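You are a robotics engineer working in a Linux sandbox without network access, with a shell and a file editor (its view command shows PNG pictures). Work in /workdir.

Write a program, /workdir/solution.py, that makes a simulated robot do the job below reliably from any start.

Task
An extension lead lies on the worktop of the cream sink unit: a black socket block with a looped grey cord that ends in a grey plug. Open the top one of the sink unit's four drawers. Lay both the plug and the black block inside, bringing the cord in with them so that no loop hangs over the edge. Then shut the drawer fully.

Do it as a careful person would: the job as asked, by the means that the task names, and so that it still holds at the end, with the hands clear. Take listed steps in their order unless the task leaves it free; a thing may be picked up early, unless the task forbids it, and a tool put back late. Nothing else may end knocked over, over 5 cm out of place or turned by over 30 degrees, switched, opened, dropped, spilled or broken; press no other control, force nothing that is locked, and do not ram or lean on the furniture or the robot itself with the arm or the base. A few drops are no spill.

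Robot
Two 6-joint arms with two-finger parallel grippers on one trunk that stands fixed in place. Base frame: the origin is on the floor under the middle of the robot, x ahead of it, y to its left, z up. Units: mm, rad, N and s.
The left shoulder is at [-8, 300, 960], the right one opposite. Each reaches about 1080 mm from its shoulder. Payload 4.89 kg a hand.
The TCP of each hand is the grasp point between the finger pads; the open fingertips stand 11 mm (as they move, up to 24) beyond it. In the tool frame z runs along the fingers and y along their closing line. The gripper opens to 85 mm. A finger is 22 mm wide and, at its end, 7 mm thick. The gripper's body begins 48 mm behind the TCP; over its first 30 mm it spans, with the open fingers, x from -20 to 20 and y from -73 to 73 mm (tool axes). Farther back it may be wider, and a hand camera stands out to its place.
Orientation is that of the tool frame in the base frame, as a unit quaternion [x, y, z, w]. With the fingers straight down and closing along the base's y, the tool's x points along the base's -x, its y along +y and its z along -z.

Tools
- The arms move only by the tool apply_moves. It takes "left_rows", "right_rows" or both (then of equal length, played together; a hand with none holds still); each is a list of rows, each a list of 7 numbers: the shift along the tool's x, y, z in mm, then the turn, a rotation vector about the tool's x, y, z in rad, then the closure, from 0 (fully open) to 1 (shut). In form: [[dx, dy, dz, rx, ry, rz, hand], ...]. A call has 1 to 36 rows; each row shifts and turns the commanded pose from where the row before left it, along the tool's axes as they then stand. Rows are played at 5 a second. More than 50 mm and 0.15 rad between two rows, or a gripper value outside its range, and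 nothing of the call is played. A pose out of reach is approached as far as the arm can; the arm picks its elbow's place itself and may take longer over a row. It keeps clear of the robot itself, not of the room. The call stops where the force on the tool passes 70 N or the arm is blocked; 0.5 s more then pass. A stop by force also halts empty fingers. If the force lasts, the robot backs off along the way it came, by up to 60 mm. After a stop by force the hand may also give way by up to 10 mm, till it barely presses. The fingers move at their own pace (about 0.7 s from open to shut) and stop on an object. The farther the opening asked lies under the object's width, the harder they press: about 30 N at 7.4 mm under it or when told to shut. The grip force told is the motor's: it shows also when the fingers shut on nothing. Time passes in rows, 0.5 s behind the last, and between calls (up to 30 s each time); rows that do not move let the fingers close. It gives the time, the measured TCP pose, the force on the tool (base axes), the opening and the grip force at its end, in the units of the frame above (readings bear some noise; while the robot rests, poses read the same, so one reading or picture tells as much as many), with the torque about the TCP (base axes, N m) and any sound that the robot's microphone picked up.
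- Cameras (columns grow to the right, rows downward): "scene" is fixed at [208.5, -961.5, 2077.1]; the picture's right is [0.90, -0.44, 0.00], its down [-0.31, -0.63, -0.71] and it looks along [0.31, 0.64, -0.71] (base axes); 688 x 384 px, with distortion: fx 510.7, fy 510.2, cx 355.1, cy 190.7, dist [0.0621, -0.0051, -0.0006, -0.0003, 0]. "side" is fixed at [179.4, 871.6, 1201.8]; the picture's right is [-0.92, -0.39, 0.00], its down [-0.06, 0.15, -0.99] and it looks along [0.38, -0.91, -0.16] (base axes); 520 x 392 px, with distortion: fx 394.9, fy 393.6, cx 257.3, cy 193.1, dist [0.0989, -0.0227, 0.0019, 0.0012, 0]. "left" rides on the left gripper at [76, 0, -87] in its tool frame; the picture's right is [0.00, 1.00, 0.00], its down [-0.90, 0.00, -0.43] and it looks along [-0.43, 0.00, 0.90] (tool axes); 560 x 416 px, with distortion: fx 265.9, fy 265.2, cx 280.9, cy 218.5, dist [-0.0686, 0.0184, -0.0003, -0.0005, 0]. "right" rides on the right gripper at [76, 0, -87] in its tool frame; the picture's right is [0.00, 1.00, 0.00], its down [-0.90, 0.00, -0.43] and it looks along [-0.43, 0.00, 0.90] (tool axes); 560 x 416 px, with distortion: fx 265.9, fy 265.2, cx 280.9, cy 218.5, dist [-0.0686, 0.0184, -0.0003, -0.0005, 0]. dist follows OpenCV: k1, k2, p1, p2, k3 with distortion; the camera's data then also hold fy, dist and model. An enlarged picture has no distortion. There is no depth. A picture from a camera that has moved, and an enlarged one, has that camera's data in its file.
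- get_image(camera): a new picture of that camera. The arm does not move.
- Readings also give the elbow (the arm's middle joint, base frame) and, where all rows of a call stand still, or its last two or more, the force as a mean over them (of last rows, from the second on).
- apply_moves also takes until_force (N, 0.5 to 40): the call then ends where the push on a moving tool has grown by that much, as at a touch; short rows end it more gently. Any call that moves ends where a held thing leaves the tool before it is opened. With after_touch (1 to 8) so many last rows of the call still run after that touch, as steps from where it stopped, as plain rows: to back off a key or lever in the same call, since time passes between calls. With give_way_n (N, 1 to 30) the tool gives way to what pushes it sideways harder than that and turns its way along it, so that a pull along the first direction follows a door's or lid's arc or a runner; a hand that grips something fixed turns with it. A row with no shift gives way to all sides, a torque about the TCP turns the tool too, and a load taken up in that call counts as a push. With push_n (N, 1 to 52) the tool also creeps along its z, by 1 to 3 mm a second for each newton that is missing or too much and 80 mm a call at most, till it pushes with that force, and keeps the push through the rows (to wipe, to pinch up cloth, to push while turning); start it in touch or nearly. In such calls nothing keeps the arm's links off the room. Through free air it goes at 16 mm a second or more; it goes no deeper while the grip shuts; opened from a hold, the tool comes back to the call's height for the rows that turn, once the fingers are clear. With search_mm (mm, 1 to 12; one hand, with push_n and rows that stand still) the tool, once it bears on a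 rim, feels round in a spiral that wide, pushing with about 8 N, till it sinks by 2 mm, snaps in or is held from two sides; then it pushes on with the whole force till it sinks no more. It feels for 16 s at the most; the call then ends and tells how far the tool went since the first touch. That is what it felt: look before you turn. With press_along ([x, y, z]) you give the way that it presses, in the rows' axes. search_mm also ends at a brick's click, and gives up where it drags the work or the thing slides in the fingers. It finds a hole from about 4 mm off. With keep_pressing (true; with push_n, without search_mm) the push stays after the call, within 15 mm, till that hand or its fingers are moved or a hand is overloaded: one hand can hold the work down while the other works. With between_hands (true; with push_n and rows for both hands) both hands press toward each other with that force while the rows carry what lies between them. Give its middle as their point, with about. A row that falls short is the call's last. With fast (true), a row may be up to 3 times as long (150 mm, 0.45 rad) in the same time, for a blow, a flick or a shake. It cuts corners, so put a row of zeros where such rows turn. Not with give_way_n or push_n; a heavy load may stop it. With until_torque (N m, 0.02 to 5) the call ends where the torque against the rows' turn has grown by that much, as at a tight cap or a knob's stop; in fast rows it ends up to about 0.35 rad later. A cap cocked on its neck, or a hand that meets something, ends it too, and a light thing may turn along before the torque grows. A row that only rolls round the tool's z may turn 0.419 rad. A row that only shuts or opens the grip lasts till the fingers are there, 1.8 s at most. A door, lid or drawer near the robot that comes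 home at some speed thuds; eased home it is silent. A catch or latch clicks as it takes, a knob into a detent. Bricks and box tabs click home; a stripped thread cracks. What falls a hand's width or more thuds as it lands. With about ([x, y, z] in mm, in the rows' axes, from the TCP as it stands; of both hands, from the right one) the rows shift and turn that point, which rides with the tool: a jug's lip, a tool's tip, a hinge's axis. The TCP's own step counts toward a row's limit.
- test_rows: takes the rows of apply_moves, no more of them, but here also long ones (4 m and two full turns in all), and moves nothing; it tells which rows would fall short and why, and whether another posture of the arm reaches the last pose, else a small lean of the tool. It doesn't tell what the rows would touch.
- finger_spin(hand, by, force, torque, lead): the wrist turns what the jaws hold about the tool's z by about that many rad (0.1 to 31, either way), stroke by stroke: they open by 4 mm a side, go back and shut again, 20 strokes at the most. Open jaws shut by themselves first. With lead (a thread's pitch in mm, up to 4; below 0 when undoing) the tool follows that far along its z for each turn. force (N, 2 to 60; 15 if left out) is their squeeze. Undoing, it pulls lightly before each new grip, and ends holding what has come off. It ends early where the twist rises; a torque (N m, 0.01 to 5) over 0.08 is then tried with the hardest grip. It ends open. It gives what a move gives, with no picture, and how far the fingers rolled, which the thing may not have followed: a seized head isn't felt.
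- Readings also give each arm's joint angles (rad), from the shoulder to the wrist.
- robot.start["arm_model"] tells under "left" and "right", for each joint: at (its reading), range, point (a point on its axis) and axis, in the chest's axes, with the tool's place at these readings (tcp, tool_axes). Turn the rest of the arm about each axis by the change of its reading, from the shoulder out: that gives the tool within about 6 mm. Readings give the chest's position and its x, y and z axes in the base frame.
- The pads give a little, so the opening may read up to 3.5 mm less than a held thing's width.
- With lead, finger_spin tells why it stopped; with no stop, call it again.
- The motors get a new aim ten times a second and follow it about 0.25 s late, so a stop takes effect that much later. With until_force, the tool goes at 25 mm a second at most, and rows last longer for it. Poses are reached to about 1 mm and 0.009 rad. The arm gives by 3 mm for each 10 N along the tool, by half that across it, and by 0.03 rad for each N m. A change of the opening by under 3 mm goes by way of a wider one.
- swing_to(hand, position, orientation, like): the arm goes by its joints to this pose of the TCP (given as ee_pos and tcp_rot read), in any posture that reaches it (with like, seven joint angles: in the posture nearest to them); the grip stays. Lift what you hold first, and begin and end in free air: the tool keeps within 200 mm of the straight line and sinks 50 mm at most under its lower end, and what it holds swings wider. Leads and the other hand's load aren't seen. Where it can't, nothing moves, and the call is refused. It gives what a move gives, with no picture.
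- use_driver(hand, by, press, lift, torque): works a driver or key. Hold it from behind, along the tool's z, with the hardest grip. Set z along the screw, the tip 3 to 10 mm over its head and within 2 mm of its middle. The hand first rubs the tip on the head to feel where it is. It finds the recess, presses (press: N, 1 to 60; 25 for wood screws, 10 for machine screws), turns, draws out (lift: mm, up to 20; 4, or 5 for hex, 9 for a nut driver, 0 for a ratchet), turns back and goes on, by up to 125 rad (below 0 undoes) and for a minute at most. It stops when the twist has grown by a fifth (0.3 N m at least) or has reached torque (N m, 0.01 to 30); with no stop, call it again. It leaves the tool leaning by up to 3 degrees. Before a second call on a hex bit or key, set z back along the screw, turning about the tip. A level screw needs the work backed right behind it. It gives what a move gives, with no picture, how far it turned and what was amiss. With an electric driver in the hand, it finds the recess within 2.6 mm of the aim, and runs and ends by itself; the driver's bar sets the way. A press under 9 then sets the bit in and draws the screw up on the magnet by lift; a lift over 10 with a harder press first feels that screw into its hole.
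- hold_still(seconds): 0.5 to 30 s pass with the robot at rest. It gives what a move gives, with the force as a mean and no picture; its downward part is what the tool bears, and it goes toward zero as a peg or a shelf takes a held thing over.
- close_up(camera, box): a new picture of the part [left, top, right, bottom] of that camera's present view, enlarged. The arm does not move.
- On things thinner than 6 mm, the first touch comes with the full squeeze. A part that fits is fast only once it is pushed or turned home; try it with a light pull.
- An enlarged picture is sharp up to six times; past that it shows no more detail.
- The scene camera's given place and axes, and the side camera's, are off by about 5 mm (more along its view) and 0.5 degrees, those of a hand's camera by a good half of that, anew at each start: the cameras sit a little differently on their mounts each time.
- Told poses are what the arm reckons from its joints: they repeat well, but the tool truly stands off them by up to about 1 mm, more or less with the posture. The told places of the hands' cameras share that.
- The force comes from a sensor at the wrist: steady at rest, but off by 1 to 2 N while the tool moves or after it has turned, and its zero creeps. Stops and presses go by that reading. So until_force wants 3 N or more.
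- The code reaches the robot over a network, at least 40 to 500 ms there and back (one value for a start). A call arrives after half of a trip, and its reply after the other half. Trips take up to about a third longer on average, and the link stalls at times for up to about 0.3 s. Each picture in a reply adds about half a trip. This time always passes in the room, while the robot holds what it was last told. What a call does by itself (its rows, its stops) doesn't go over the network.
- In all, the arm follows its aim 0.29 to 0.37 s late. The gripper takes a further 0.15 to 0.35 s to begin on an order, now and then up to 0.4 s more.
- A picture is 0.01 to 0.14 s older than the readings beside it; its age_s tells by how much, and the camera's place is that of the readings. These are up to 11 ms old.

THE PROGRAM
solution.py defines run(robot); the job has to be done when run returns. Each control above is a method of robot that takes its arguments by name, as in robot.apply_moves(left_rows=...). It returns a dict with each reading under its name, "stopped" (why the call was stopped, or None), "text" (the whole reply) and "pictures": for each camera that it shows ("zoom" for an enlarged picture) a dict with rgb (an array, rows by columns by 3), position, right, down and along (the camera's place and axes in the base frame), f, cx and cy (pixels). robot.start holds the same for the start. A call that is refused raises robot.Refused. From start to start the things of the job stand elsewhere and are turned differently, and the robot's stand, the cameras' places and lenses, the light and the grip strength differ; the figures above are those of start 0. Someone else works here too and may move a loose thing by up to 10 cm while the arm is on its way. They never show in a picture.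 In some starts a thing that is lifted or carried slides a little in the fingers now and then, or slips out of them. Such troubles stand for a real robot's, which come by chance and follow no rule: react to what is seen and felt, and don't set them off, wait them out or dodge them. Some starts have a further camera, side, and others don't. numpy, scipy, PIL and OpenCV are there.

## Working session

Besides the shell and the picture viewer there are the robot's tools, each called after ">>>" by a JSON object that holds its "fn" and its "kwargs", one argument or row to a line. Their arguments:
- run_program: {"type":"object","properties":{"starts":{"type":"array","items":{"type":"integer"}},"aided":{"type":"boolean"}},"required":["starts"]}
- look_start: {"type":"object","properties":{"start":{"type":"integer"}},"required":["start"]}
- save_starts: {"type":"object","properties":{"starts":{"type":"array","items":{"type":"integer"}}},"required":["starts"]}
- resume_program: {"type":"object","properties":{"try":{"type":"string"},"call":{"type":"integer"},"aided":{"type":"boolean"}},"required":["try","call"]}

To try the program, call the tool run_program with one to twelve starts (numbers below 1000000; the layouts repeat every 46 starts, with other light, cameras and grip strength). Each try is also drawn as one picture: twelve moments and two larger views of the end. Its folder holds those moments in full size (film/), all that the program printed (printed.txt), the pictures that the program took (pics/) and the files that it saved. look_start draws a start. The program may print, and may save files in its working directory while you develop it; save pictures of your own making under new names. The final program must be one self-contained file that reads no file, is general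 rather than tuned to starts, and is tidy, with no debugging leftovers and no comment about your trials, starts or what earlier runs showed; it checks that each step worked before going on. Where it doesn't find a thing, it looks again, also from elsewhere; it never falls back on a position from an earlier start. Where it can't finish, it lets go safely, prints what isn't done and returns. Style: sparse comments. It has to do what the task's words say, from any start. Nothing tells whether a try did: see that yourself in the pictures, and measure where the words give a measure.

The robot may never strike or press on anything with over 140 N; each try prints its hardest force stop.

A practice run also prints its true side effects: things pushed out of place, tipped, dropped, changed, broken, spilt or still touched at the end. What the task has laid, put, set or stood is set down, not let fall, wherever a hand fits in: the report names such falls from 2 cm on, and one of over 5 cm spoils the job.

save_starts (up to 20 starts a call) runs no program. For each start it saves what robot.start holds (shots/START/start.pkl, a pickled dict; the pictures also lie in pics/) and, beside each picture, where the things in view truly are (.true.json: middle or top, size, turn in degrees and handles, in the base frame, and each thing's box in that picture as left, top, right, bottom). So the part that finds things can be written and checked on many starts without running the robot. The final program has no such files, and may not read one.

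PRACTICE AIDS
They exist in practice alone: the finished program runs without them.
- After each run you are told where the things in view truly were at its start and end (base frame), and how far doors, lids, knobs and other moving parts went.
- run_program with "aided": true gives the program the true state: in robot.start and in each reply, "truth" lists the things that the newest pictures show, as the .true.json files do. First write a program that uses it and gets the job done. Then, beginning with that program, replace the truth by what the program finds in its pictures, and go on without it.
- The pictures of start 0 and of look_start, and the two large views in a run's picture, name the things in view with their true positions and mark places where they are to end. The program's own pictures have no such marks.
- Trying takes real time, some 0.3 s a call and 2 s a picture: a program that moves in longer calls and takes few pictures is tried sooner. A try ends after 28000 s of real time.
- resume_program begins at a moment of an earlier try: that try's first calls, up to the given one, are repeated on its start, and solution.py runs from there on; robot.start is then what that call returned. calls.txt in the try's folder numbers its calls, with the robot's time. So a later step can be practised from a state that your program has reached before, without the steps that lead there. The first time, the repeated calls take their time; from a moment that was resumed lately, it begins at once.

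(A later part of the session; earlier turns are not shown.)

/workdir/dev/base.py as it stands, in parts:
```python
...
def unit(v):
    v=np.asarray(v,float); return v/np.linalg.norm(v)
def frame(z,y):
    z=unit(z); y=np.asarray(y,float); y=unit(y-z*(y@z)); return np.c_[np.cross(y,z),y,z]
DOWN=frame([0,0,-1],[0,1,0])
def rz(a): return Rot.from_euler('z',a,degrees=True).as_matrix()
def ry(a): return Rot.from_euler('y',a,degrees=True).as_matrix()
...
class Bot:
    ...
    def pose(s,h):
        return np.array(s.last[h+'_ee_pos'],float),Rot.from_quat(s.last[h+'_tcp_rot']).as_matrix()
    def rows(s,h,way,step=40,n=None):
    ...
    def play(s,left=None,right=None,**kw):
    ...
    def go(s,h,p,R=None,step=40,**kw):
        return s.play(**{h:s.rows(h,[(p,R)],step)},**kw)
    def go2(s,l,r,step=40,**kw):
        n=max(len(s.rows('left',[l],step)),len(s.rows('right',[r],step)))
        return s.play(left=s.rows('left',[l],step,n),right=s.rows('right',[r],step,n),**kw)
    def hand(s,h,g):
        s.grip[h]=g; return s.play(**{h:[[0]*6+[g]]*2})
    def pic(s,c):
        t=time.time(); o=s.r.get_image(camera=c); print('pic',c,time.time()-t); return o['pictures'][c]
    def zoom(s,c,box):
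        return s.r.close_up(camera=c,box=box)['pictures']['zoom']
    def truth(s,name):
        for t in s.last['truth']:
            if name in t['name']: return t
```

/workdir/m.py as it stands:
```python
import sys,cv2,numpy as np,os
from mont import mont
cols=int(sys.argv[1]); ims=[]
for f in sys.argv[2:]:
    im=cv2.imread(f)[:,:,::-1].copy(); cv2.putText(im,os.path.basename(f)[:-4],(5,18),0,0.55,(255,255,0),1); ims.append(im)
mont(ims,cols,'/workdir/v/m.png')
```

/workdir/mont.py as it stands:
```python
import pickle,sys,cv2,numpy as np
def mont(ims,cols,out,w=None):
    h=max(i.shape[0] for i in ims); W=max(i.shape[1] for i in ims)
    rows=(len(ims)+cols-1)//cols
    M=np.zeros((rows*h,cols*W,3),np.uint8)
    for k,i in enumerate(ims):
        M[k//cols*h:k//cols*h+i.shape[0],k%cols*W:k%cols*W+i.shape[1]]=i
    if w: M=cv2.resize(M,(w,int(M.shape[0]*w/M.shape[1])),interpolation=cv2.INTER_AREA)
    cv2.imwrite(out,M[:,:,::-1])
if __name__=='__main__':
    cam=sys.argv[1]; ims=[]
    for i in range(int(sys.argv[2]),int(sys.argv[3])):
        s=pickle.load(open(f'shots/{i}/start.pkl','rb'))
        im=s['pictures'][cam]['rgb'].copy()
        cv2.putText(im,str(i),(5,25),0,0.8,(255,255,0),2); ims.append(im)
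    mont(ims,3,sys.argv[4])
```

View /workdir/v/m.png

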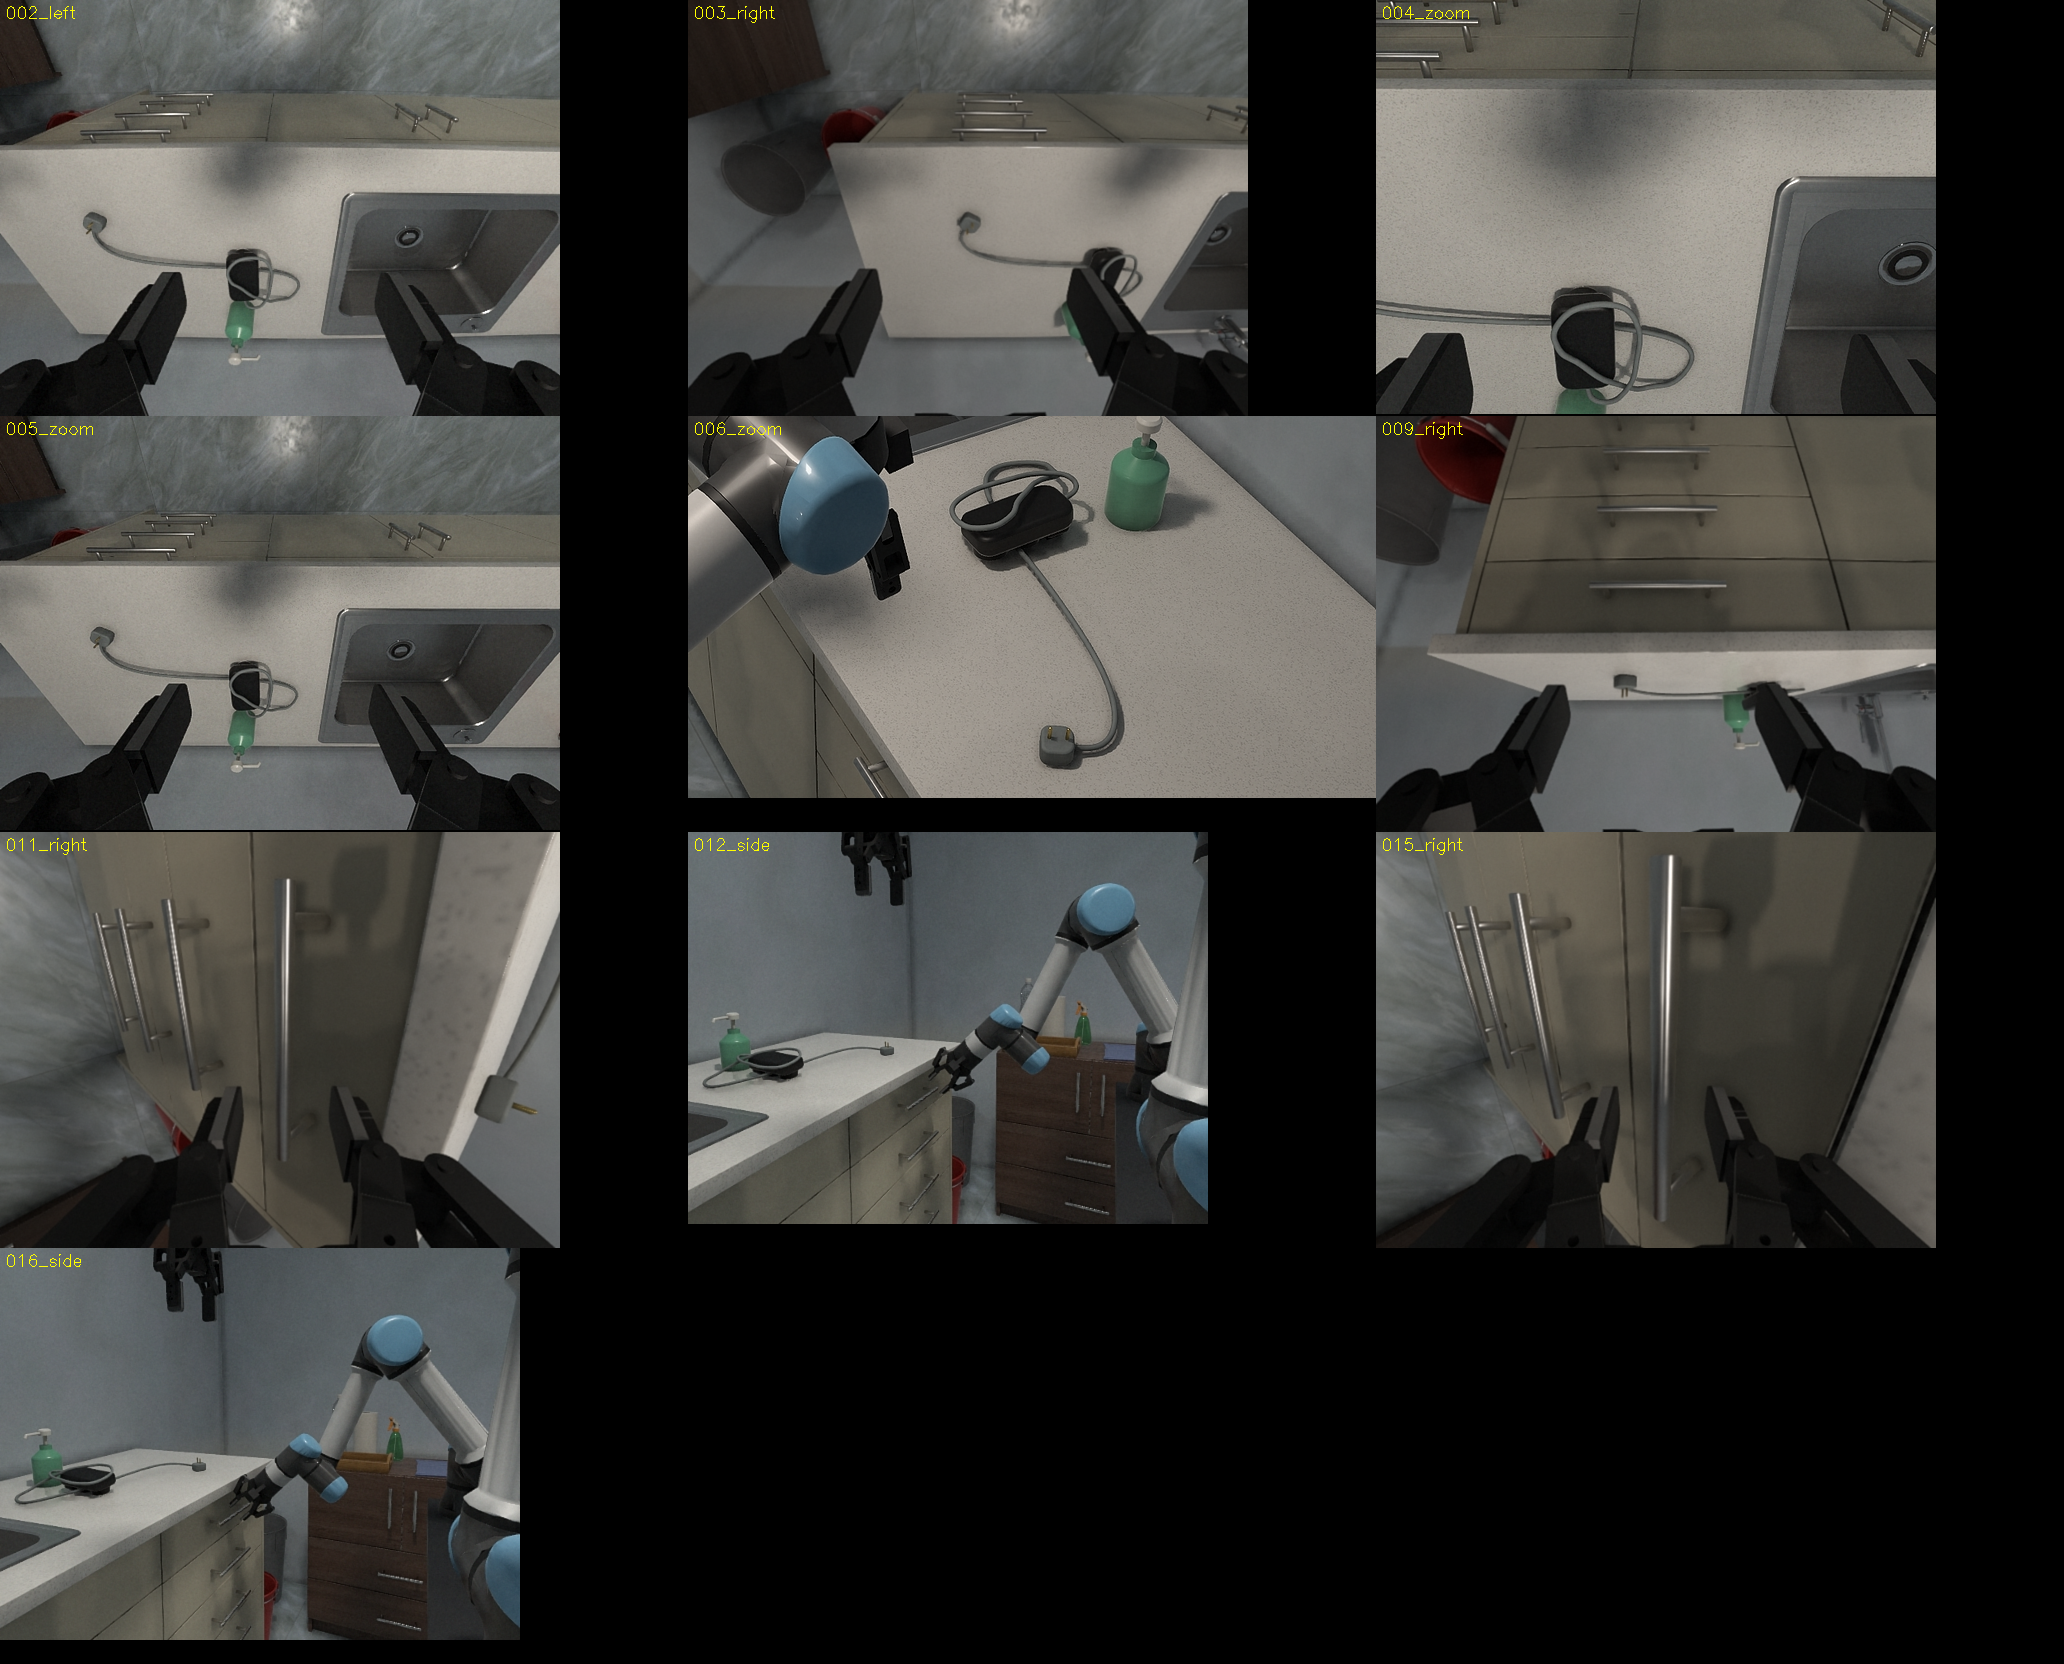

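```bash
cd /workdir/dev; cat > e1.py <<'E'
def run(robot):
    b=Bot(robot)
    H=np.array(b.truth('drawer')['handles'][0])
    R=ry(-70)@DOWN@rz(90)
    b.grip['right']=0.55
    b.go('right',H+[-200,0,200],ry(-45)@DOWN@rz(90))
    b.go('right',H-R[:,2]*60,R)
    b.go('right',H,R,step=20,until_force=10)
    b.pic('right')
    b.hand('right',1)
    for k in range(3):
        o=b.go('right',H-[20*k+20,0,0],R,step=10)
    R=ry(-40)@DOWN@rz(90)
    o=b.go('right',H-[160,0,0],R,step=15)
    print(o['text'])
    o=b.go('right',H-[400,0,0],R,step=20,give_way_n=10)
    print(o['text'])
    b.pic('side')
    b.hand('right',0.55)
    p,_=b.pose('right')
    b.go('right',p-R[:,2]*50,R)
    b.grip['right']=0
    b.go('right',[400,-139,1200],DOWN)
    b.pic('right');b.pic('side');b.pic('scene');b.pic('left')
    b.go('right',[400,-139,1200],ry(25)@DOWN)
    b.pic('right')
    b.go('right',[300,-250,1200],ry(25)@DOWN)
    b.pic('right')
    b.go('right',[480,-139,830],DOWN)
    b.hand('right',1)
    b.go('right',[480,-139,680],DOWN,step=20,until_force=5)
    b.go('right',[400,-139,1200],DOWN)
    b.hand('right',0)
E
cat base.py e1.py > ../solution.py
```

```text
(no output)
```

>>> {"fn": "run_program", "kwargs": {
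  "starts": [0],
  "aided": true
}}

```text
start 0: the program ran to its end; ended at 48 s after 27 calls; force stops 0; side effects: none; picture: runs/005_start0/film.png
truly, at the start (base frame, mm): top sink unit drawer middle [925.0, -139.0, 787.0], slid to 0.0 (shut 0.0, open 475.0); extension plug middle [837.0, -202.0, 930.0], turned -32.0 degrees; extension block middle [977.0, 110.0, 938.0], turned -1.0 degrees
truly, at the end (base frame, mm): top sink unit drawer middle [526.0, -139.0, 787.0], slid to 398.5 (shut 0.0, open 475.0); extension plug middle [837.0, -202.0, 930.0], turned -32.0 degrees; top sink unit drawer inside top [592.0, -139.0, 768.0], turned -90.0 degrees; extension block middle [977.0, 110.0, 938.0], turned -1.0 degrees
truly, parts that move: top sink unit drawer slides from 0 (shut) to 475 (open) mm: 0 at the start, 0 to 399 on the way, 398.5 at the end; second sink unit drawer slides from 0 (shut) to 475 (open) mm: 0 at the start, 0 to 0 on the way, 0 at the end; third sink unit drawer slides from 0 (shut) to 475 (open) mm: 0 at the start, 0 to 0 on the way, 0 at the end
 433.1, 1382.9]
right_ee_pos: [519.3, -139.0, 806.9]
right_tcp_rot: [0.665, 0.663, 0.241, 0.245]
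right_contact_force: [4.1, -0.8, 2.2]
right_wrist_torque: [-0.06, -0.19, -0.08]
right_finger_gap: 11.8
right_grip_force: 29.0
right_joint angles: [0.421, 0.583, 0.0, 2.356, 3.594, 1.841, 1.901]
right_elbow: [271.0, -318.0, 1315.1]
right joints allow a turn about the tool's z of: [1.047, -4.887]
chest position: [-0.1, -0.2, 959.9]
chest axes: [[1.0, 0.0, 0.0001], [0.0, 1.0, 0.0001], [-0.0001, -0.0001, 1.0]]
t 21.1 real 4.6 None ('r', [280.4, -139.1, 807.0], [4.1, 0.4, 5.7], 11.8) []
t: 21.1
left_ee_pos: [378.9, 84.2, 1230.1]
left_tcp_rot: [0.0, 1.0, 0.0, 0.0]
left_contact_force: [-0.4, -0.3, -0.2]
left_wrist_torque: [0.04, -0.05, 0.01]
left_finger_gap: 85.1
left_grip_force: 0.1
left_joint angles: [0.517, -0.091, 0.0, 1.433, 1.342, 1.571, 0.517]
left_elbow: [22.8, 433.1, 1382.9]
right_ee_pos: [280.4, -139.1, 807.0]
right_tcp_rot: [0.666, 0.664, 0.239, 0.241]
right_contact_force: [4.1, 0.4, 5.7]
right_wrist_torque: [0.16, -0.08, 0.14]
right_finger_gap: 11.8
right_grip_force: 29.6
right_joint angles: [0.859, 0.48, 0.0, 2.733, 3.705, 2.077, 2.302]
right_elbow: [182.9, -266.9, 1336.9]
right joints allow a turn about the tool's z of: [0.698, -5.236]
chest position: [-0.0, -0.1, 959.9]
chest axes: [[1.0, 0.0, 0.0], [0.0, 1.0, 0.0], [0.0, 0.0, 1.0]]
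pic side 0.9800662994384766
t 24.0 real 2.6 None ('r', [279.3, -139.2, 806.8], [0.0, 0.2, 0.2], 38.0) []
t 25.3 real 1.6 None ('r', [247.7, -138.8, 844.3], [-0.2, -0.4, -0.5], 38.0) []
t 29.1 real 2.9 None ('r', [399.3, -138.3, 1199.5], [-0.8, -1.8, 3.1], 85.1) []
pic right 1.436859369277954
pic side 0.803311824798584
pic scene 0.9616928100585938
pic left 0.7787618637084961
t 31.8 real 1.2 None ('r', [400.3, -139.1, 1200.6], [-0.9, -2.2, 2.5], 85.1) []
pic right 1.036710262298584
t 33.7 real 1.5 None ('r', [299.7, -250.4, 1199.5], [-1.0, -2.6, 3.2], 85.1) []
pic right 1.025627613067627
t 37.0 real 2.3 None ('r', [479.7, -139.6, 830.4], [-0.9, -1.3, 3.0], 85.1) []
t 39.1 real 2.3 None ('r', [479.7, -139.7, 830.3], [-0.8, -1.7, 2.8], 0.0) []
t 41.9 real 2.6 stopped in row 3 (right hand): the force on the tool changed by as much as was asked; the commanded pose now lies on the row's line, as far along as the tool got ('r', [480.6, -139.5, 791.5], [0.3, 0.3, 0.6], 0.0) []
t 45.0 real 3.4 None ('r', [398.4, -137.9, 1198.9], [0.1, -0.5, -0.4], 0.0) []
t 47.6 real 3.4 None ('r', [398.5, -138.0, 1199.4], [0.6, -0.7, -0.4], 85.1) []
```

```bash
cd /workdir/runs/005_start0; grep '^t ' printed.txt | head -12; cd pics; ls; python3 /workdir/m.py 3 $(ls *png | tail -n +5)
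```

```text
t 3.8 real 3.0 None ('r', [479.9, -139.1, 1005.2], [0.3, 1.6, -2.1], 38.0) []
t 5.9 real 1.6 None ('r', [624.1, -139.1, 826.0], [0.5, 1.2, -1.9], 38.0) []
t 9.1 real 3.1 None ('r', [680.3, -139.1, 805.2], [0.1, 1.0, -0.3], 38.0) []
t 11.3 real 2.2 None ('r', [680.0, -139.1, 805.0], [-0.6, 0.0, -0.7], 11.0) []
t 12.7 real 2.3 None ('r', [662.7, -138.9, 805.0], [6.8, 0.3, -0.3], 11.0) []
t 14.3 real 1.9 None ('r', [638.5, -138.9, 804.7], [3.6, 2.0, -0.3], 11.8) []
t 15.5 real 1.4 None ('r', [619.9, -139.0, 804.9], [4.6, 1.1, -0.6], 11.8) []
t 17.8 real 2.8 None ('r', [519.3, -139.0, 806.9], [4.1, -0.8, 2.2], 11.8) []
t 21.1 real 4.6 None ('r', [280.4, -139.1, 807.0], [4.1, 0.4, 5.7], 11.8) []
t 24.0 real 2.6 None ('r', [279.3, -139.2, 806.8], [0.0, 0.2, 0.2], 38.0) []
t 25.3 real 1.6 None ('r', [247.7, -138.8, 844.3], [-0.2, -0.4, -0.5], 38.0) []
t 29.1 real 2.9 None ('r', [399.3, -138.3, 1199.5], [-0.8, -1.8, 3.1], 85.1) []
000_left.json
000_left.png
000_right.json
000_right.png
000_scene.json
000_scene.png
000_side.json
000_side.png
005_right.json
005_right.png
014_side.json
014_side.png
020_right.json
020_right.png
021_side.json
021_side.png
022_scene.json
022_scene.png
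023_left.json
023_left.png
025_right.json
025_right.png
027_right.json
027_right.png
```

View /workdir/v/m.png

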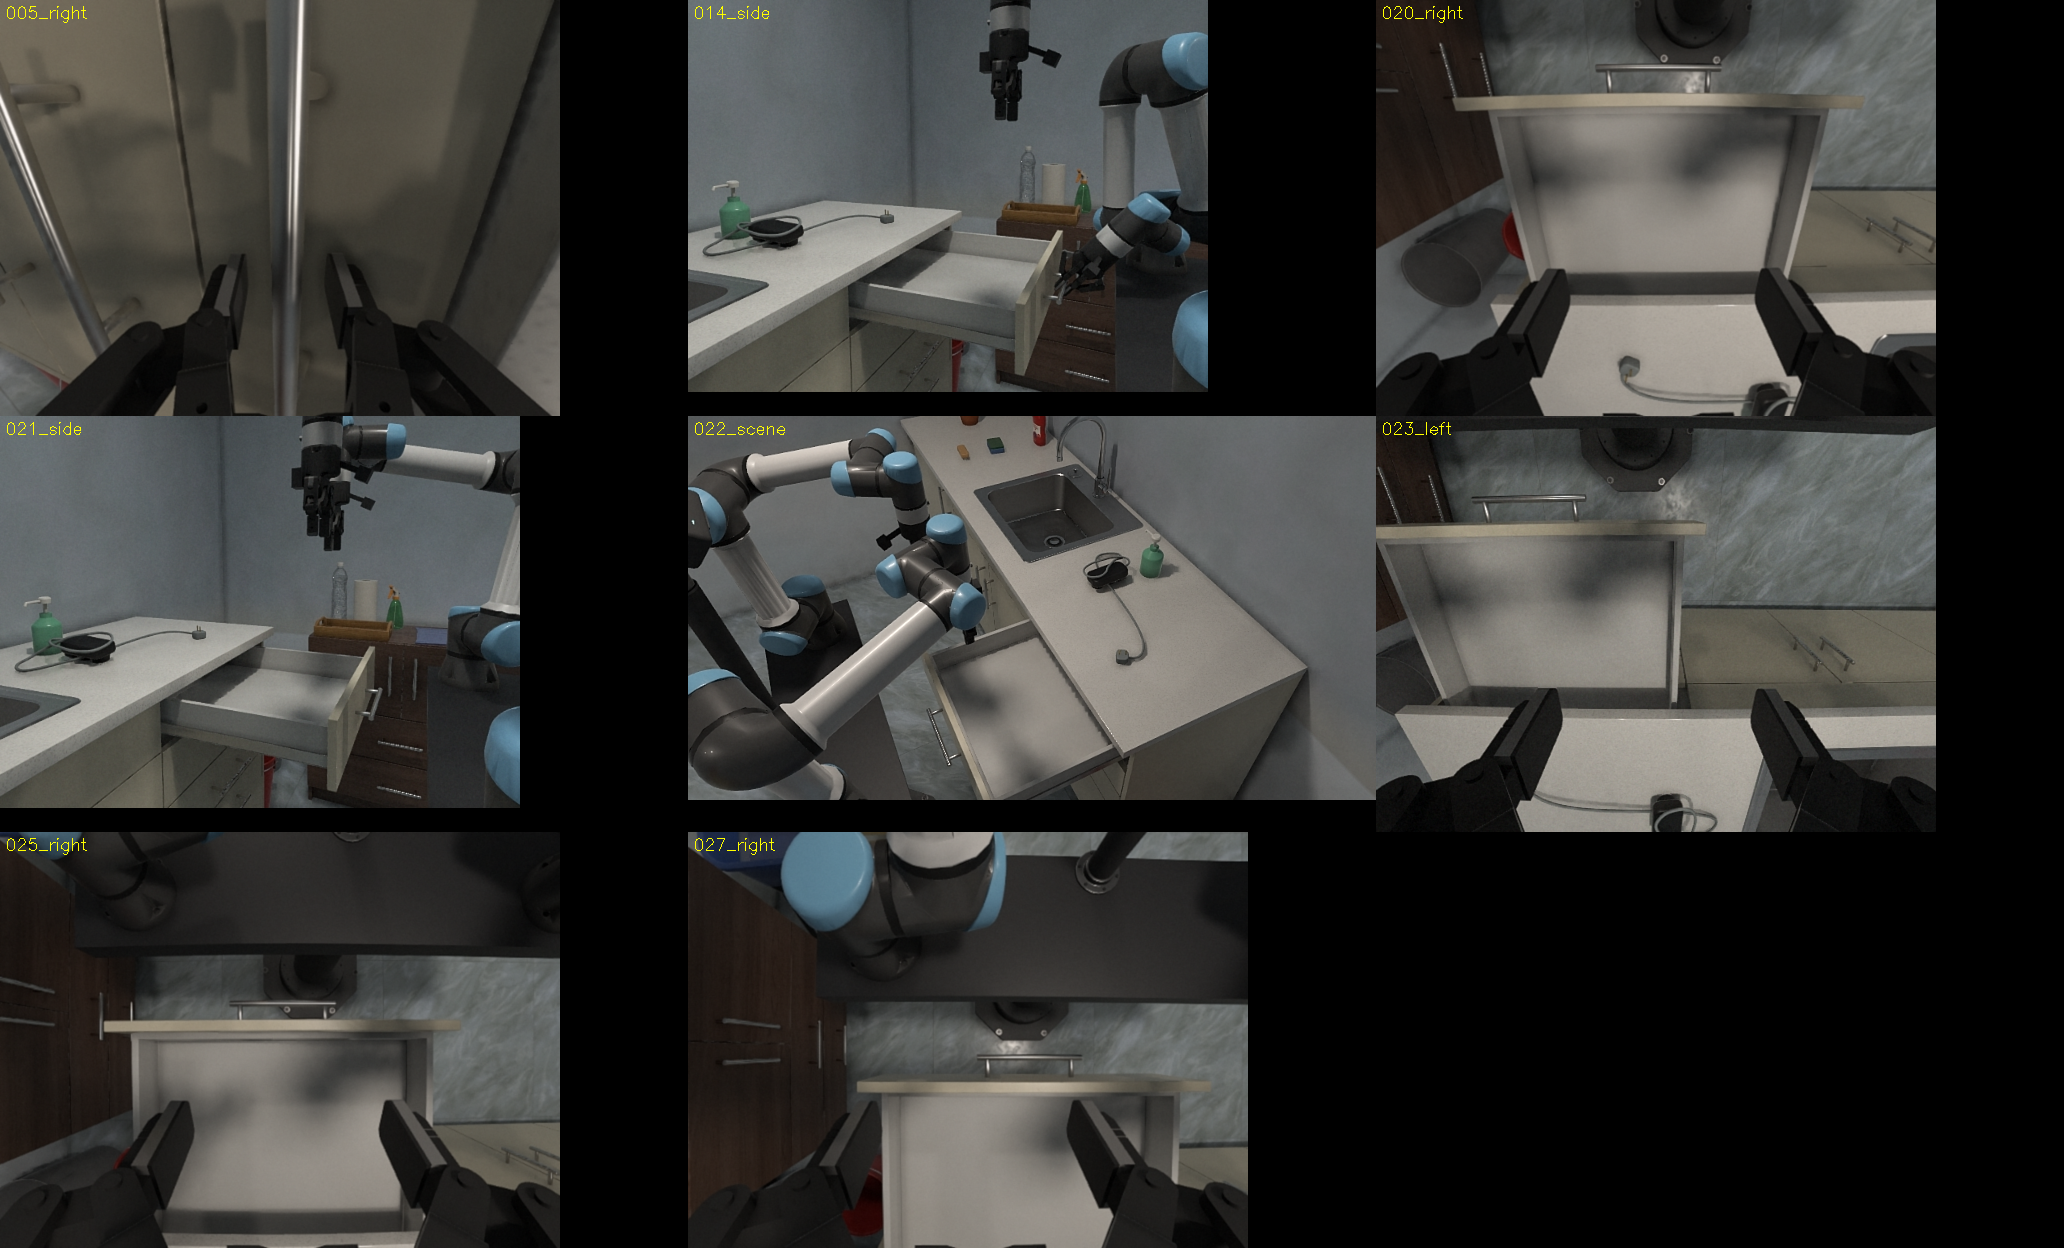

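```bash
cd /workdir/dev; cat > tl.py <<'E'
import json,cv2,numpy as np
def load(f):
    f=f.replace('.png','')
    d=json.load(open(f+'.json'))
    for k in('position','right','down','along','dist'):
        if k in d: d[k]=np.array(d[k],float)
    d['rgb']=cv2.imread(f+'.png')[:,:,::-1].copy()
    return d
def KD(p): return np.array([[p['f'],0,p['cx']],[0,p.get('fy',p['f']),p['cy']],[0,0,1.]]),np.array(p.get('dist',np.zeros(5)),float)
def ray(p,uv):
    K,D=KD(p); n=cv2.undistortPoints(np.array(uv,float).reshape(-1,1,2),K,D).reshape(-1,2)
    return n[:,:1]*p['right']+n[:,1:]*p['down']+p['along']
def onz(p,uv,z,ax=2):
    r=ray(p,uv); return p['position']+r*((z-p['position'][ax])/r[:,ax:ax+1])
def proj(p,P):
    P=np.asarray(P,float); d=P-p['position']; z=d@p['along']; x=d@p['right']/z; y=d@p['down']/z
    K,D=KD(p); r2=x*x+y*y; k=1+D[0]*r2+D[1]*r2*r2
    xd=x*k+2*D[2]*x*y+D[3]*(r2+2*x*x); yd=y*k+D[2]*(r2+2*y*y)+2*D[3]*x*y
    return np.stack([xd*K[0,0]+K[0,2],yd*K[1,1]+K[1,2]],-1)
def tri(*a):
    A=np.zeros((3,3));b=np.zeros(3)
    for p,uv in a:
        r=ray(p,[uv])[0]; r/=np.linalg.norm(r); M=np.eye(3)-np.outer(r,r); A+=M;b+=M@p['position']
    return np.linalg.solve(A,b).round(1)
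E
python3 - <<'E'
from tl import *
d='/workdir/runs/005_start0/pics/'
for n,box in (('020_right',(60,40,520,330)),('023_left',(0,50,460,340)),('021_side',(140,190,400,390)),('027_right',(120,130,560,400))):
    im=cv2.imread(d+n+'.png')[box[1]:box[3],box[0]:box[2]]
    s=2 if 'side' not in n else 3
    im=cv2.resize(im,None,fx=s,fy=s,interpolation=cv2.INTER_CUBIC); im=np.clip(im*1.3,0,255).astype(np.uint8)
    for u in range((box[0]+19)//20*20,box[2],20):
        cv2.line(im,((u-box[0])*s,0),((u-box[0])*s,8),(0,255,255)); cv2.putText(im,str(u),((u-box[0])*s-10,20),0,0.35,(0,255,255))
    for v in range((box[1]+19)//20*20,box[3],20):
        cv2.line(im,(0,(v-box[1])*s),(8,(v-box[1])*s),(0,255,255)); cv2.putText(im,str(v),(10,(v-box[1])*s+4),0,0.35,(0,255,255))
    cv2.imwrite('/workdir/v/z'+n+'.png',im)
E
cd ../v; python3 ../m.py 2 z020* z023* z021* z027*
```

```text
(no output)
```

View /workdir/v/m.png

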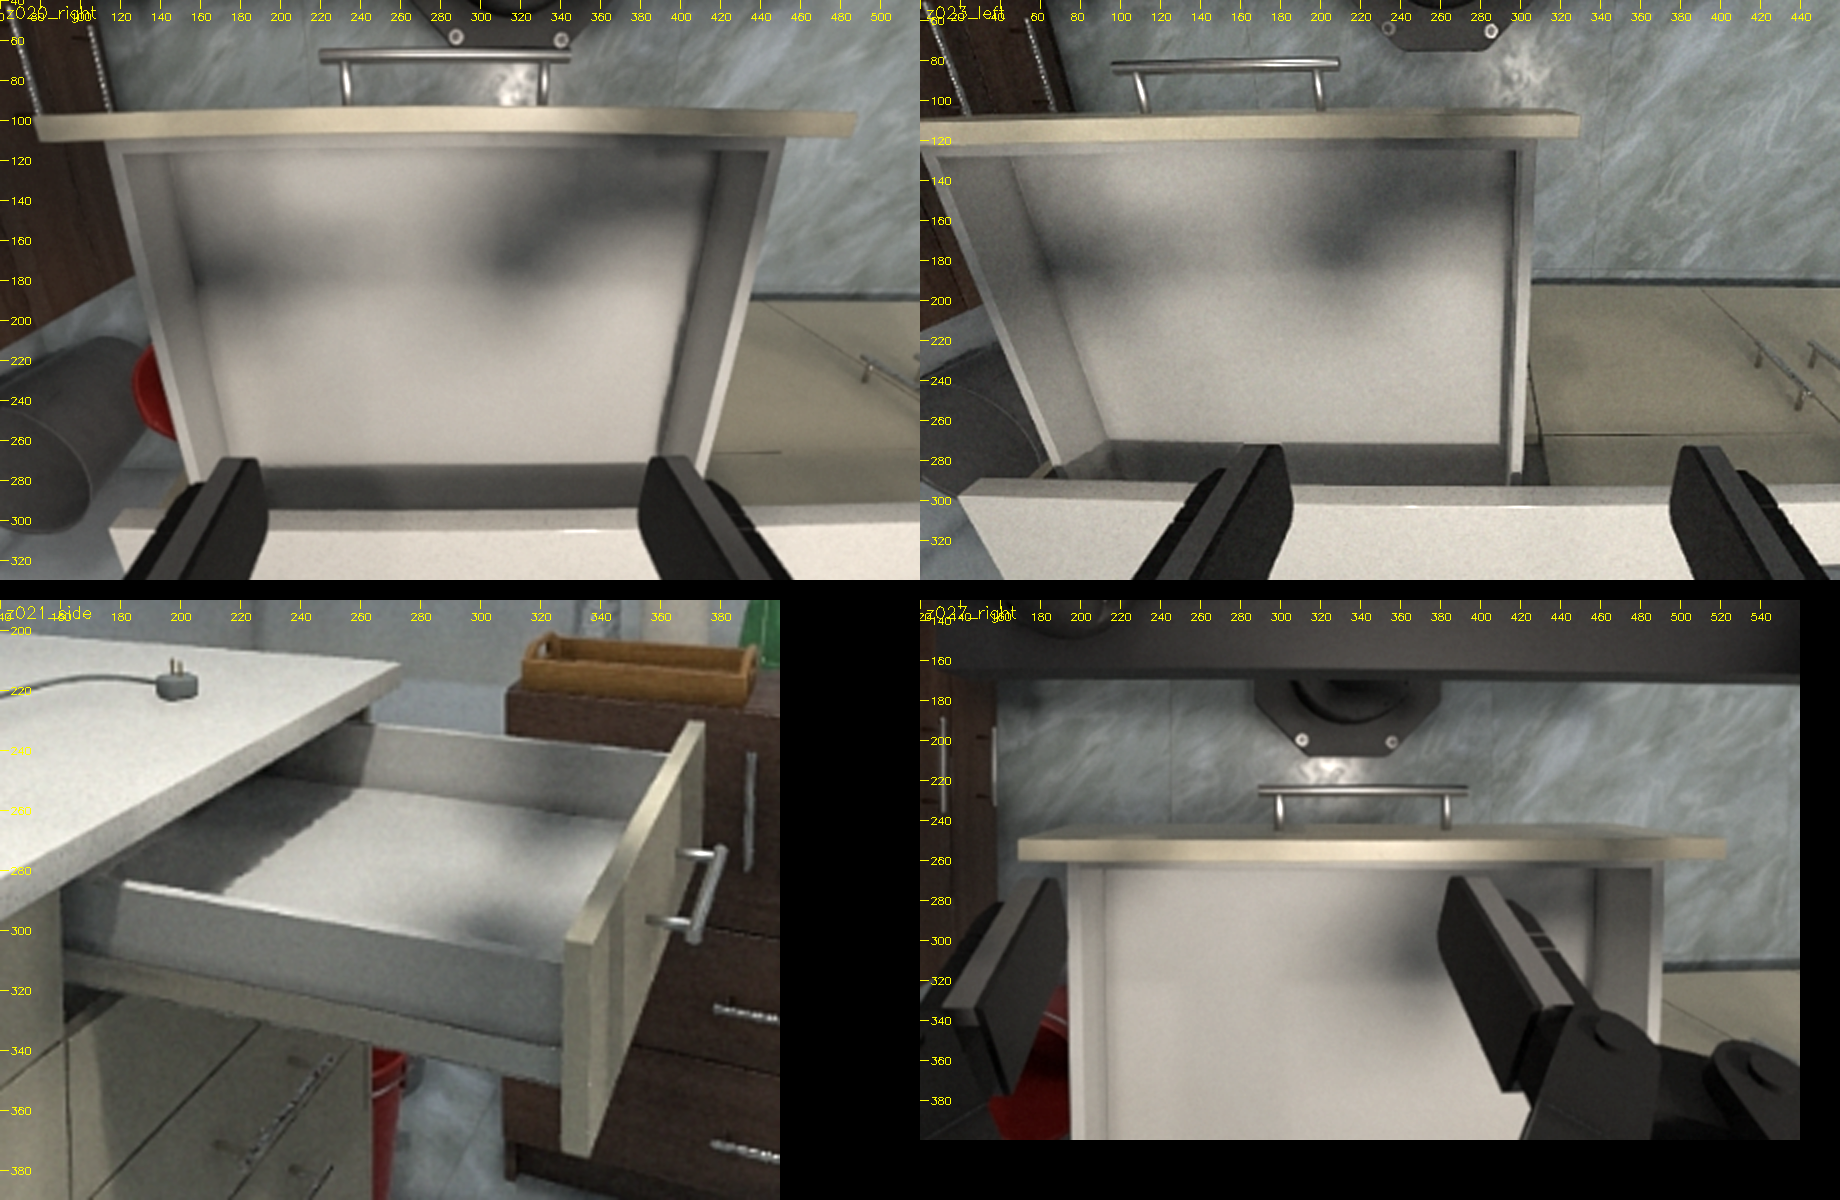

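```bash
cd /workdir/dev; python3 - <<'E'
from tl import *
np.set_printoptions(suppress=True,precision=1)
d='/workdir/runs/005_start0/pics/'
A,B,S,C=[load(d+n) for n in('020_right','023_left','021_side','027_right')]
a=lambda x,y:(A,(60+x/2-.25,40+y/2-.25))
b=lambda x,y:(B,((x-920)/2-.25,50+y/2-.25))
s=lambda x,y:(S,(140+x/3-.33,190+(y-600)/3-.33))
c=lambda x,y:(C,(120+(x-920)/2-.25,130+(y-600)/2-.25))
print('handle R',tri(a(320,57),b(1112,69),c(1258,791)),'L',tri(a(570,55),b(1340,63),c(1468,791)))
print('front top inner L',tri(a(853,136),b(1579,136),c(1724,860)),'outer L',tri(a(856,113),b(1580,114),c(1726,839)))
print('front top inner R',tri(a(42,141),c(1018,859)))
print('box inner corner L',tri(a(768,152),b(1523,152),c(1651,868)),'R',tri(a(124,154),c(1081,869)))
print('floor L',onz(A,[a(718,155)[1],a(661,440)[1]],768),'R',onz(A,[a(168,156)[1],a(228,450)[1]],768))
print('side top',onz(S,[s(124,881)[1],s(560,963)[1]],-139+212,1),onz(S,[s(365,724)[1],s(668,756)[1]],-139-212,1))
print('front side view',onz(S,[s(566,938)[1],s(588,943)[1],s(588,1157)[1]],-139+238,1))
print('top corner',tri(a(108,530),b(957,496)),onz(A,[a(108,530)[1],a(600,531)[1]],910),onz(B,[b(957,496)[1],b(1400,506)[1]],910))
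print('top underside',onz(A,[a(450,508)[1]],690,0))
print('platform',onz(C,[c(1400,668)[1]],797),onz(load(d+'025_right'),[(300,113),(74,113),(300,123)],797))
L=load('/workdir/runs/004_start0/pics/002_left');R=load('/workdir/runs/004_start0/pics/003_right')
print('sink',onz(L,[(343,194),(322,334),(362,209),(338,308),(556,212)],912),'back',onz(L,[(79,333),(300,337)],910), 'bottle',onz(L,[(240,305)],910))
E
```

```text
handle R [ 283.6 -235.   818.4] L [282.7 -37.1 813.6]
front top inner L [337.4 159.6 882.1] outer L [320.9 159.2 882. ]
front top inner R [ 339.  -435.7  875.2]
box inner corner L [351.5 119.  849.2] R [ 351.8 -391.5  846.4]
floor L [[359.1 119.1 768. ]
 [676.9 119.3 768. ]] R [[ 359.3 -394.5  768. ]
 [ 690.6 -394.5  768. ]]
side top [[720.3  73.  822.2]
 [354.1  73.  818.3]] [[ 676.5 -351.   858.7]
 [ 340.5 -351.   859.7]]
front side view [[344.6  99.  849.5]
 [329.6  99.  848.7]
 [326.9  99.  694.9]]
top corner [ 667.6 -444.9  927.7] [[ 684.9 -460.2  910. ]
 [ 682.5    9.6  910. ]] [[ 683.9 -468.8  910. ]
 [ 686.7    1.9  910. ]]
top underside [[ 690.  -131.1  868.1]]
platform [[163.7 -97.6 797. ]] [[ 167.8 -100.8  797. ]
 [ 160.8 -553.2  797. ]
 [ 187.5 -100.8  797. ]]
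sink [[ 778.5  321.6  912. ]
 [1285.5  325.2  912. ]
 [ 814.5  366.2  912. ]
 [1151.   358.2  912. ]
 [ 821.3  802.8  912. ]] back [[1307.5 -472.5  910. ]
 [1306.   256.9  910. ]] bottle [[1140.    81.3  910. ]]
```

```bash
cd /workdir/dev; cat >> base.py <<'E'

def open_drawer(b,travel):
    H=np.array(b.truth('drawer')['handles'][0])
    R=ry(-70)@DOWN@rz(90)
    b.grip['right']=0.55
    b.play(right=b.rows('right',[(H+[-200,0,200],ry(-45)@DOWN@rz(90)),(H-R[:,2]*60,R),(H-R[:,2]*10,R),(H,R)]))
    b.hand('right',1)
    R2=ry(-40)@DOWN@rz(90)
    b.play(right=b.rows('right',[(H-[60,0,0],R),(H-[160,0,0],R2),(H-[travel,0,0],R2)],20))
    b.hand('right',0.55)
    p,_=b.pose('right')
    b.go('right',p-R2[:,2]*50,R2)
    b.grip['right']=0
    b.go('right',[400,-239,1150],DOWN)
    return H
def grasp_rot(h,P,close,tilt):
    base=np.array([60,420 if h=='left' else -420,0.]); r=unit((P-base)*[1,1,0])
    z=r*np.sin(np.radians(tilt))+np.array([0,0,-1])*np.cos(np.radians(tilt))
    y=np.array([np.cos(np.radians(close)),np.sin(np.radians(close)),0])
    if y[1]<0: y=-y
    return frame(z,y)
E
cat > e1.py <<'E'
def run(robot):
    b=Bot(robot)
    B=b.truth('block'); P=b.truth('plug')
    H=open_drawer(b,380)
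    pb=np.array(B['centre']); pp=np.array(P['centre'])
    Rb=grasp_rot('left',pb,B['yaw']+90,10); Rp=grasp_rot('right',pp,P['yaw'],20)
    b.go('left',pb-Rb[:,2]*120,Rb); b.zoom('left',[140,150,420,358])
    b.go('right',pp-Rp[:,2]*120,Rp); b.zoom('right',[180,200,380,350])
    b.go2((pb+[0,0,5],Rb),(pp+[0,0,6],Rp),step=20,until_force=10)
    b.hand('left',1); b.hand('right',1)
    b.pic('left'); b.pic('right')
    b.go2((pb+[0,0,150],Rb),(pp+[0,0,150],Rp),step=20)
    b.pic('side');b.pic('scene')
    b.go2(([750,250,1250],Rb),([750,-200,1250],Rp),step=20)
    b.pic('side');b.pic('scene')
    b.go2(([560,160,1250],Rb),([560,-140,1250],Rp),step=20)
    b.pic('side');b.pic('scene')
    b.go2(([560,160,1050],Rb),([560,-140,1050],Rp),step=20)
    b.pic('side');b.pic('scene')
    b.go2(([560,160,900],Rb),([560,-140,900],Rp),step=20)
    b.pic('side');b.pic('scene')
    b.go2(([560,160,797],Rb),([560,-140,797],Rp),step=20)
    b.hand('left',0); b.hand('right',0)
    b.go2(([500,260,1150],DOWN),([500,-240,1150],DOWN))
    b.pic('side');b.pic('scene');b.pic('left');b.pic('right')
E
cat base.py e1.py > ../solution.py
```

```text
(no output)
```

>>> {"fn": "run_program", "kwargs": {
  "starts": [25],
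  "aided": true
}}

```text
start 25: the program ran to its end; ended at 71 s after 38 calls; force stops 0; side effects: none; picture: runs/006_start25/film.png
truly, at the start (base frame, mm): top sink unit drawer middle [975.0, 11.0, 787.0], slid to 0.0 (shut 0.0, open 475.0); extension plug middle [941.0, -120.0, 930.0], turned -89.0 degrees; extension block middle [854.0, 53.0, 933.0], turned 106.0 degrees; extension block switch middle [841.0, 97.0, 959.0], turned to -10.0 degrees (shut -10.0, open 10.0)
truly, at the end (base frame, mm): top sink unit drawer middle [596.0, 11.0, 787.0], slid to 378.5 (shut 0.0, open 475.0); extension plug middle [564.0, -136.0, 785.0], turned -98.0 degrees; top sink unit drawer inside top [663.0, 11.0, 768.0], turned -90.0 degrees; extension block middle [564.0, 158.0, 794.0], turned 106.0 degrees; extension block switch middle [548.0, 202.0, 819.0], turned to -10.0 degrees (shut -10.0, open 10.0); extension lead middle [646.0, 100.0, 814.0]
truly, parts that move: top sink unit drawer slides from 0 (shut) to 475 (open) mm: 0 at the start, 0 to 378.6 on the way, 378.5 at the end; extension block switch turns from -10 (shut) to 10 (open) degrees: -10 at the start, -10 to -10 on the way, -10 at the end; second sink unit drawer slides from 0 (shut) to 475 (open) mm: 0 at the start, 0 to 0 on the way, 0 at the end; third sink unit drawer slides from 0 (shut) to 475 (open) mm: 0 at the start, 0 to 0 on the way, 0 at the end; soap pump slides from 0 (shut) to 13 (open) mm: -0 at the start, -0 to -0 on the way, -0 at the end
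t 5.6 real 6.6 None ('r', [730.7, 11.6, 805.1], [1.6, -3.9, -4.1], 38.0) []
t 7.5 real 3.2 None ('r', [730.3, 11.4, 804.2], [-1.0, -4.2, -4.1], 11.2) []
t 12.3 real 7.5 None ('r', [350.7, 11.3, 805.8], [6.4, -3.2, 0.6], 11.6) []
t 14.6 real 2.9 None ('r', [350.0, 11.2, 805.9], [2.3, -4.6, -2.9], 38.0) []
t 15.9 real 1.2 None ('r', [318.2, 11.3, 843.4], [2.2, -4.4, -2.8], 38.0) []
t 19.7 real 3.4 None ('r', [400.6, -239.2, 1149.7], [-0.4, -0.1, 0.1], 85.2) []
t 22.8 real 3.7 None ('l', [835.3, 61.7, 1050.6], [0.7, -1.6, -1.2], 85.2) []
t 26.7 real 3.5 None ('r', [901.3, -133.2, 1041.4], [-0.6, -0.1, -0.7], 85.2) []
t 32.4 real 8.5 None ('l', [854.1, 53.2, 938.7], [-0.1, 0.3, 0.7], 85.2) ('r', [941.8, -119.7, 936.7], [-0.2, -0.1, 0.9], 85.2) []
t 34.8 real 6.2 None ('l', [853.7, 53.2, 939.2], [-0.3, 0.7, 3.2], 73.6) []
t 40.8 real 20.5 None ('r', [942.4, -121.8, 941.9], [2.0, -3.8, 8.0], 40.4) []
pic left 2.5671446323394775
pic right 1.6854796409606934
t 43.8 real 8.2 None ('l', [854.7, 52.8, 1081.8], [-0.6, 0.0, -2.3], 73.6) ('r', [941.6, -119.4, 1074.0], [-0.2, 0.0, -0.1], 40.4) []
pic side 1.515989065170288
pic scene 1.7909431457519531
t 48.0 real 9.9 None ('l', [750.2, 248.9, 1251.7], [-0.5, 0.1, -2.5], 72.4) ('r', [750.3, -200.1, 1249.8], [0.2, 0.3, -0.4], 40.4) []
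pic side 1.5776386260986328
pic scene 1.9931130409240723
t 51.6 real 9.4 None ('l', [559.7, 160.3, 1250.1], [-0.3, 0.3, -1.8], 72.4) ('r', [559.4, -140.1, 1249.5], [0.4, 0.0, -0.6], 40.4) []
pic side 1.4581801891326904
pic scene 1.563950777053833
t 55.2 real 11.1 None ('l', [560.0, 159.8, 1049.7], [-0.4, 0.6, -2.0], 72.0) ('r', [560.9, -140.1, 1050.6], [0.1, 0.1, -0.6], 40.4) []
pic side 1.452016830444336
pic scene 1.7540335655212402
t 58.2 real 8.6 None ('l', [560.3, 159.7, 900.7], [-0.5, 0.4, -1.0], 72.0) ('r', [560.0, -139.5, 899.4], [0.3, -0.2, -0.4], 40.4) []
pic side 1.3989357948303223
pic scene 1.8711495399475098
t 60.8 real 7.5 None ('l', [561.2, 159.0, 807.2], [-2.8, -1.6, 23.4], 72.0) ('r', [560.0, -139.4, 800.4], [-1.8, 1.5, 6.9], 40.4) []
t 63.3 real 8.7 None ('l', [561.1, 159.0, 807.6], [-0.8, 0.1, 0.4], 85.2) []
t 66.6 real 8.6 None ('r', [560.5, -139.4, 801.9], [-0.1, -0.1, 0.2], 84.8) []
t 69.7 real 5.2 None ('l', [498.0, 258.7, 1140.0], [-0.8, 2.2, 1.4], 85.2) ('r', [501.6, -243.0, 1144.8], [0.7, -1.0, 0.8], 84.8) []
pic side 1.077822208404541
pic scene 1.12638521194458
pic left 1.0609712600708008
pic right 1.062089204788208
```

```bash
cd /workdir/runs/006_start25/pics; python3 /workdir/m.py 4 $(ls *png | tail -n +5); python3 -c "
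import cv2; i=cv2.imread('/workdir/v/m.png'); cv2.imwrite('/workdir/v/m.png',cv2.resize(i,None,fx=.72,fy=.72,interpolation=cv2.INTER_AREA))"
```

```text
(no output)
```

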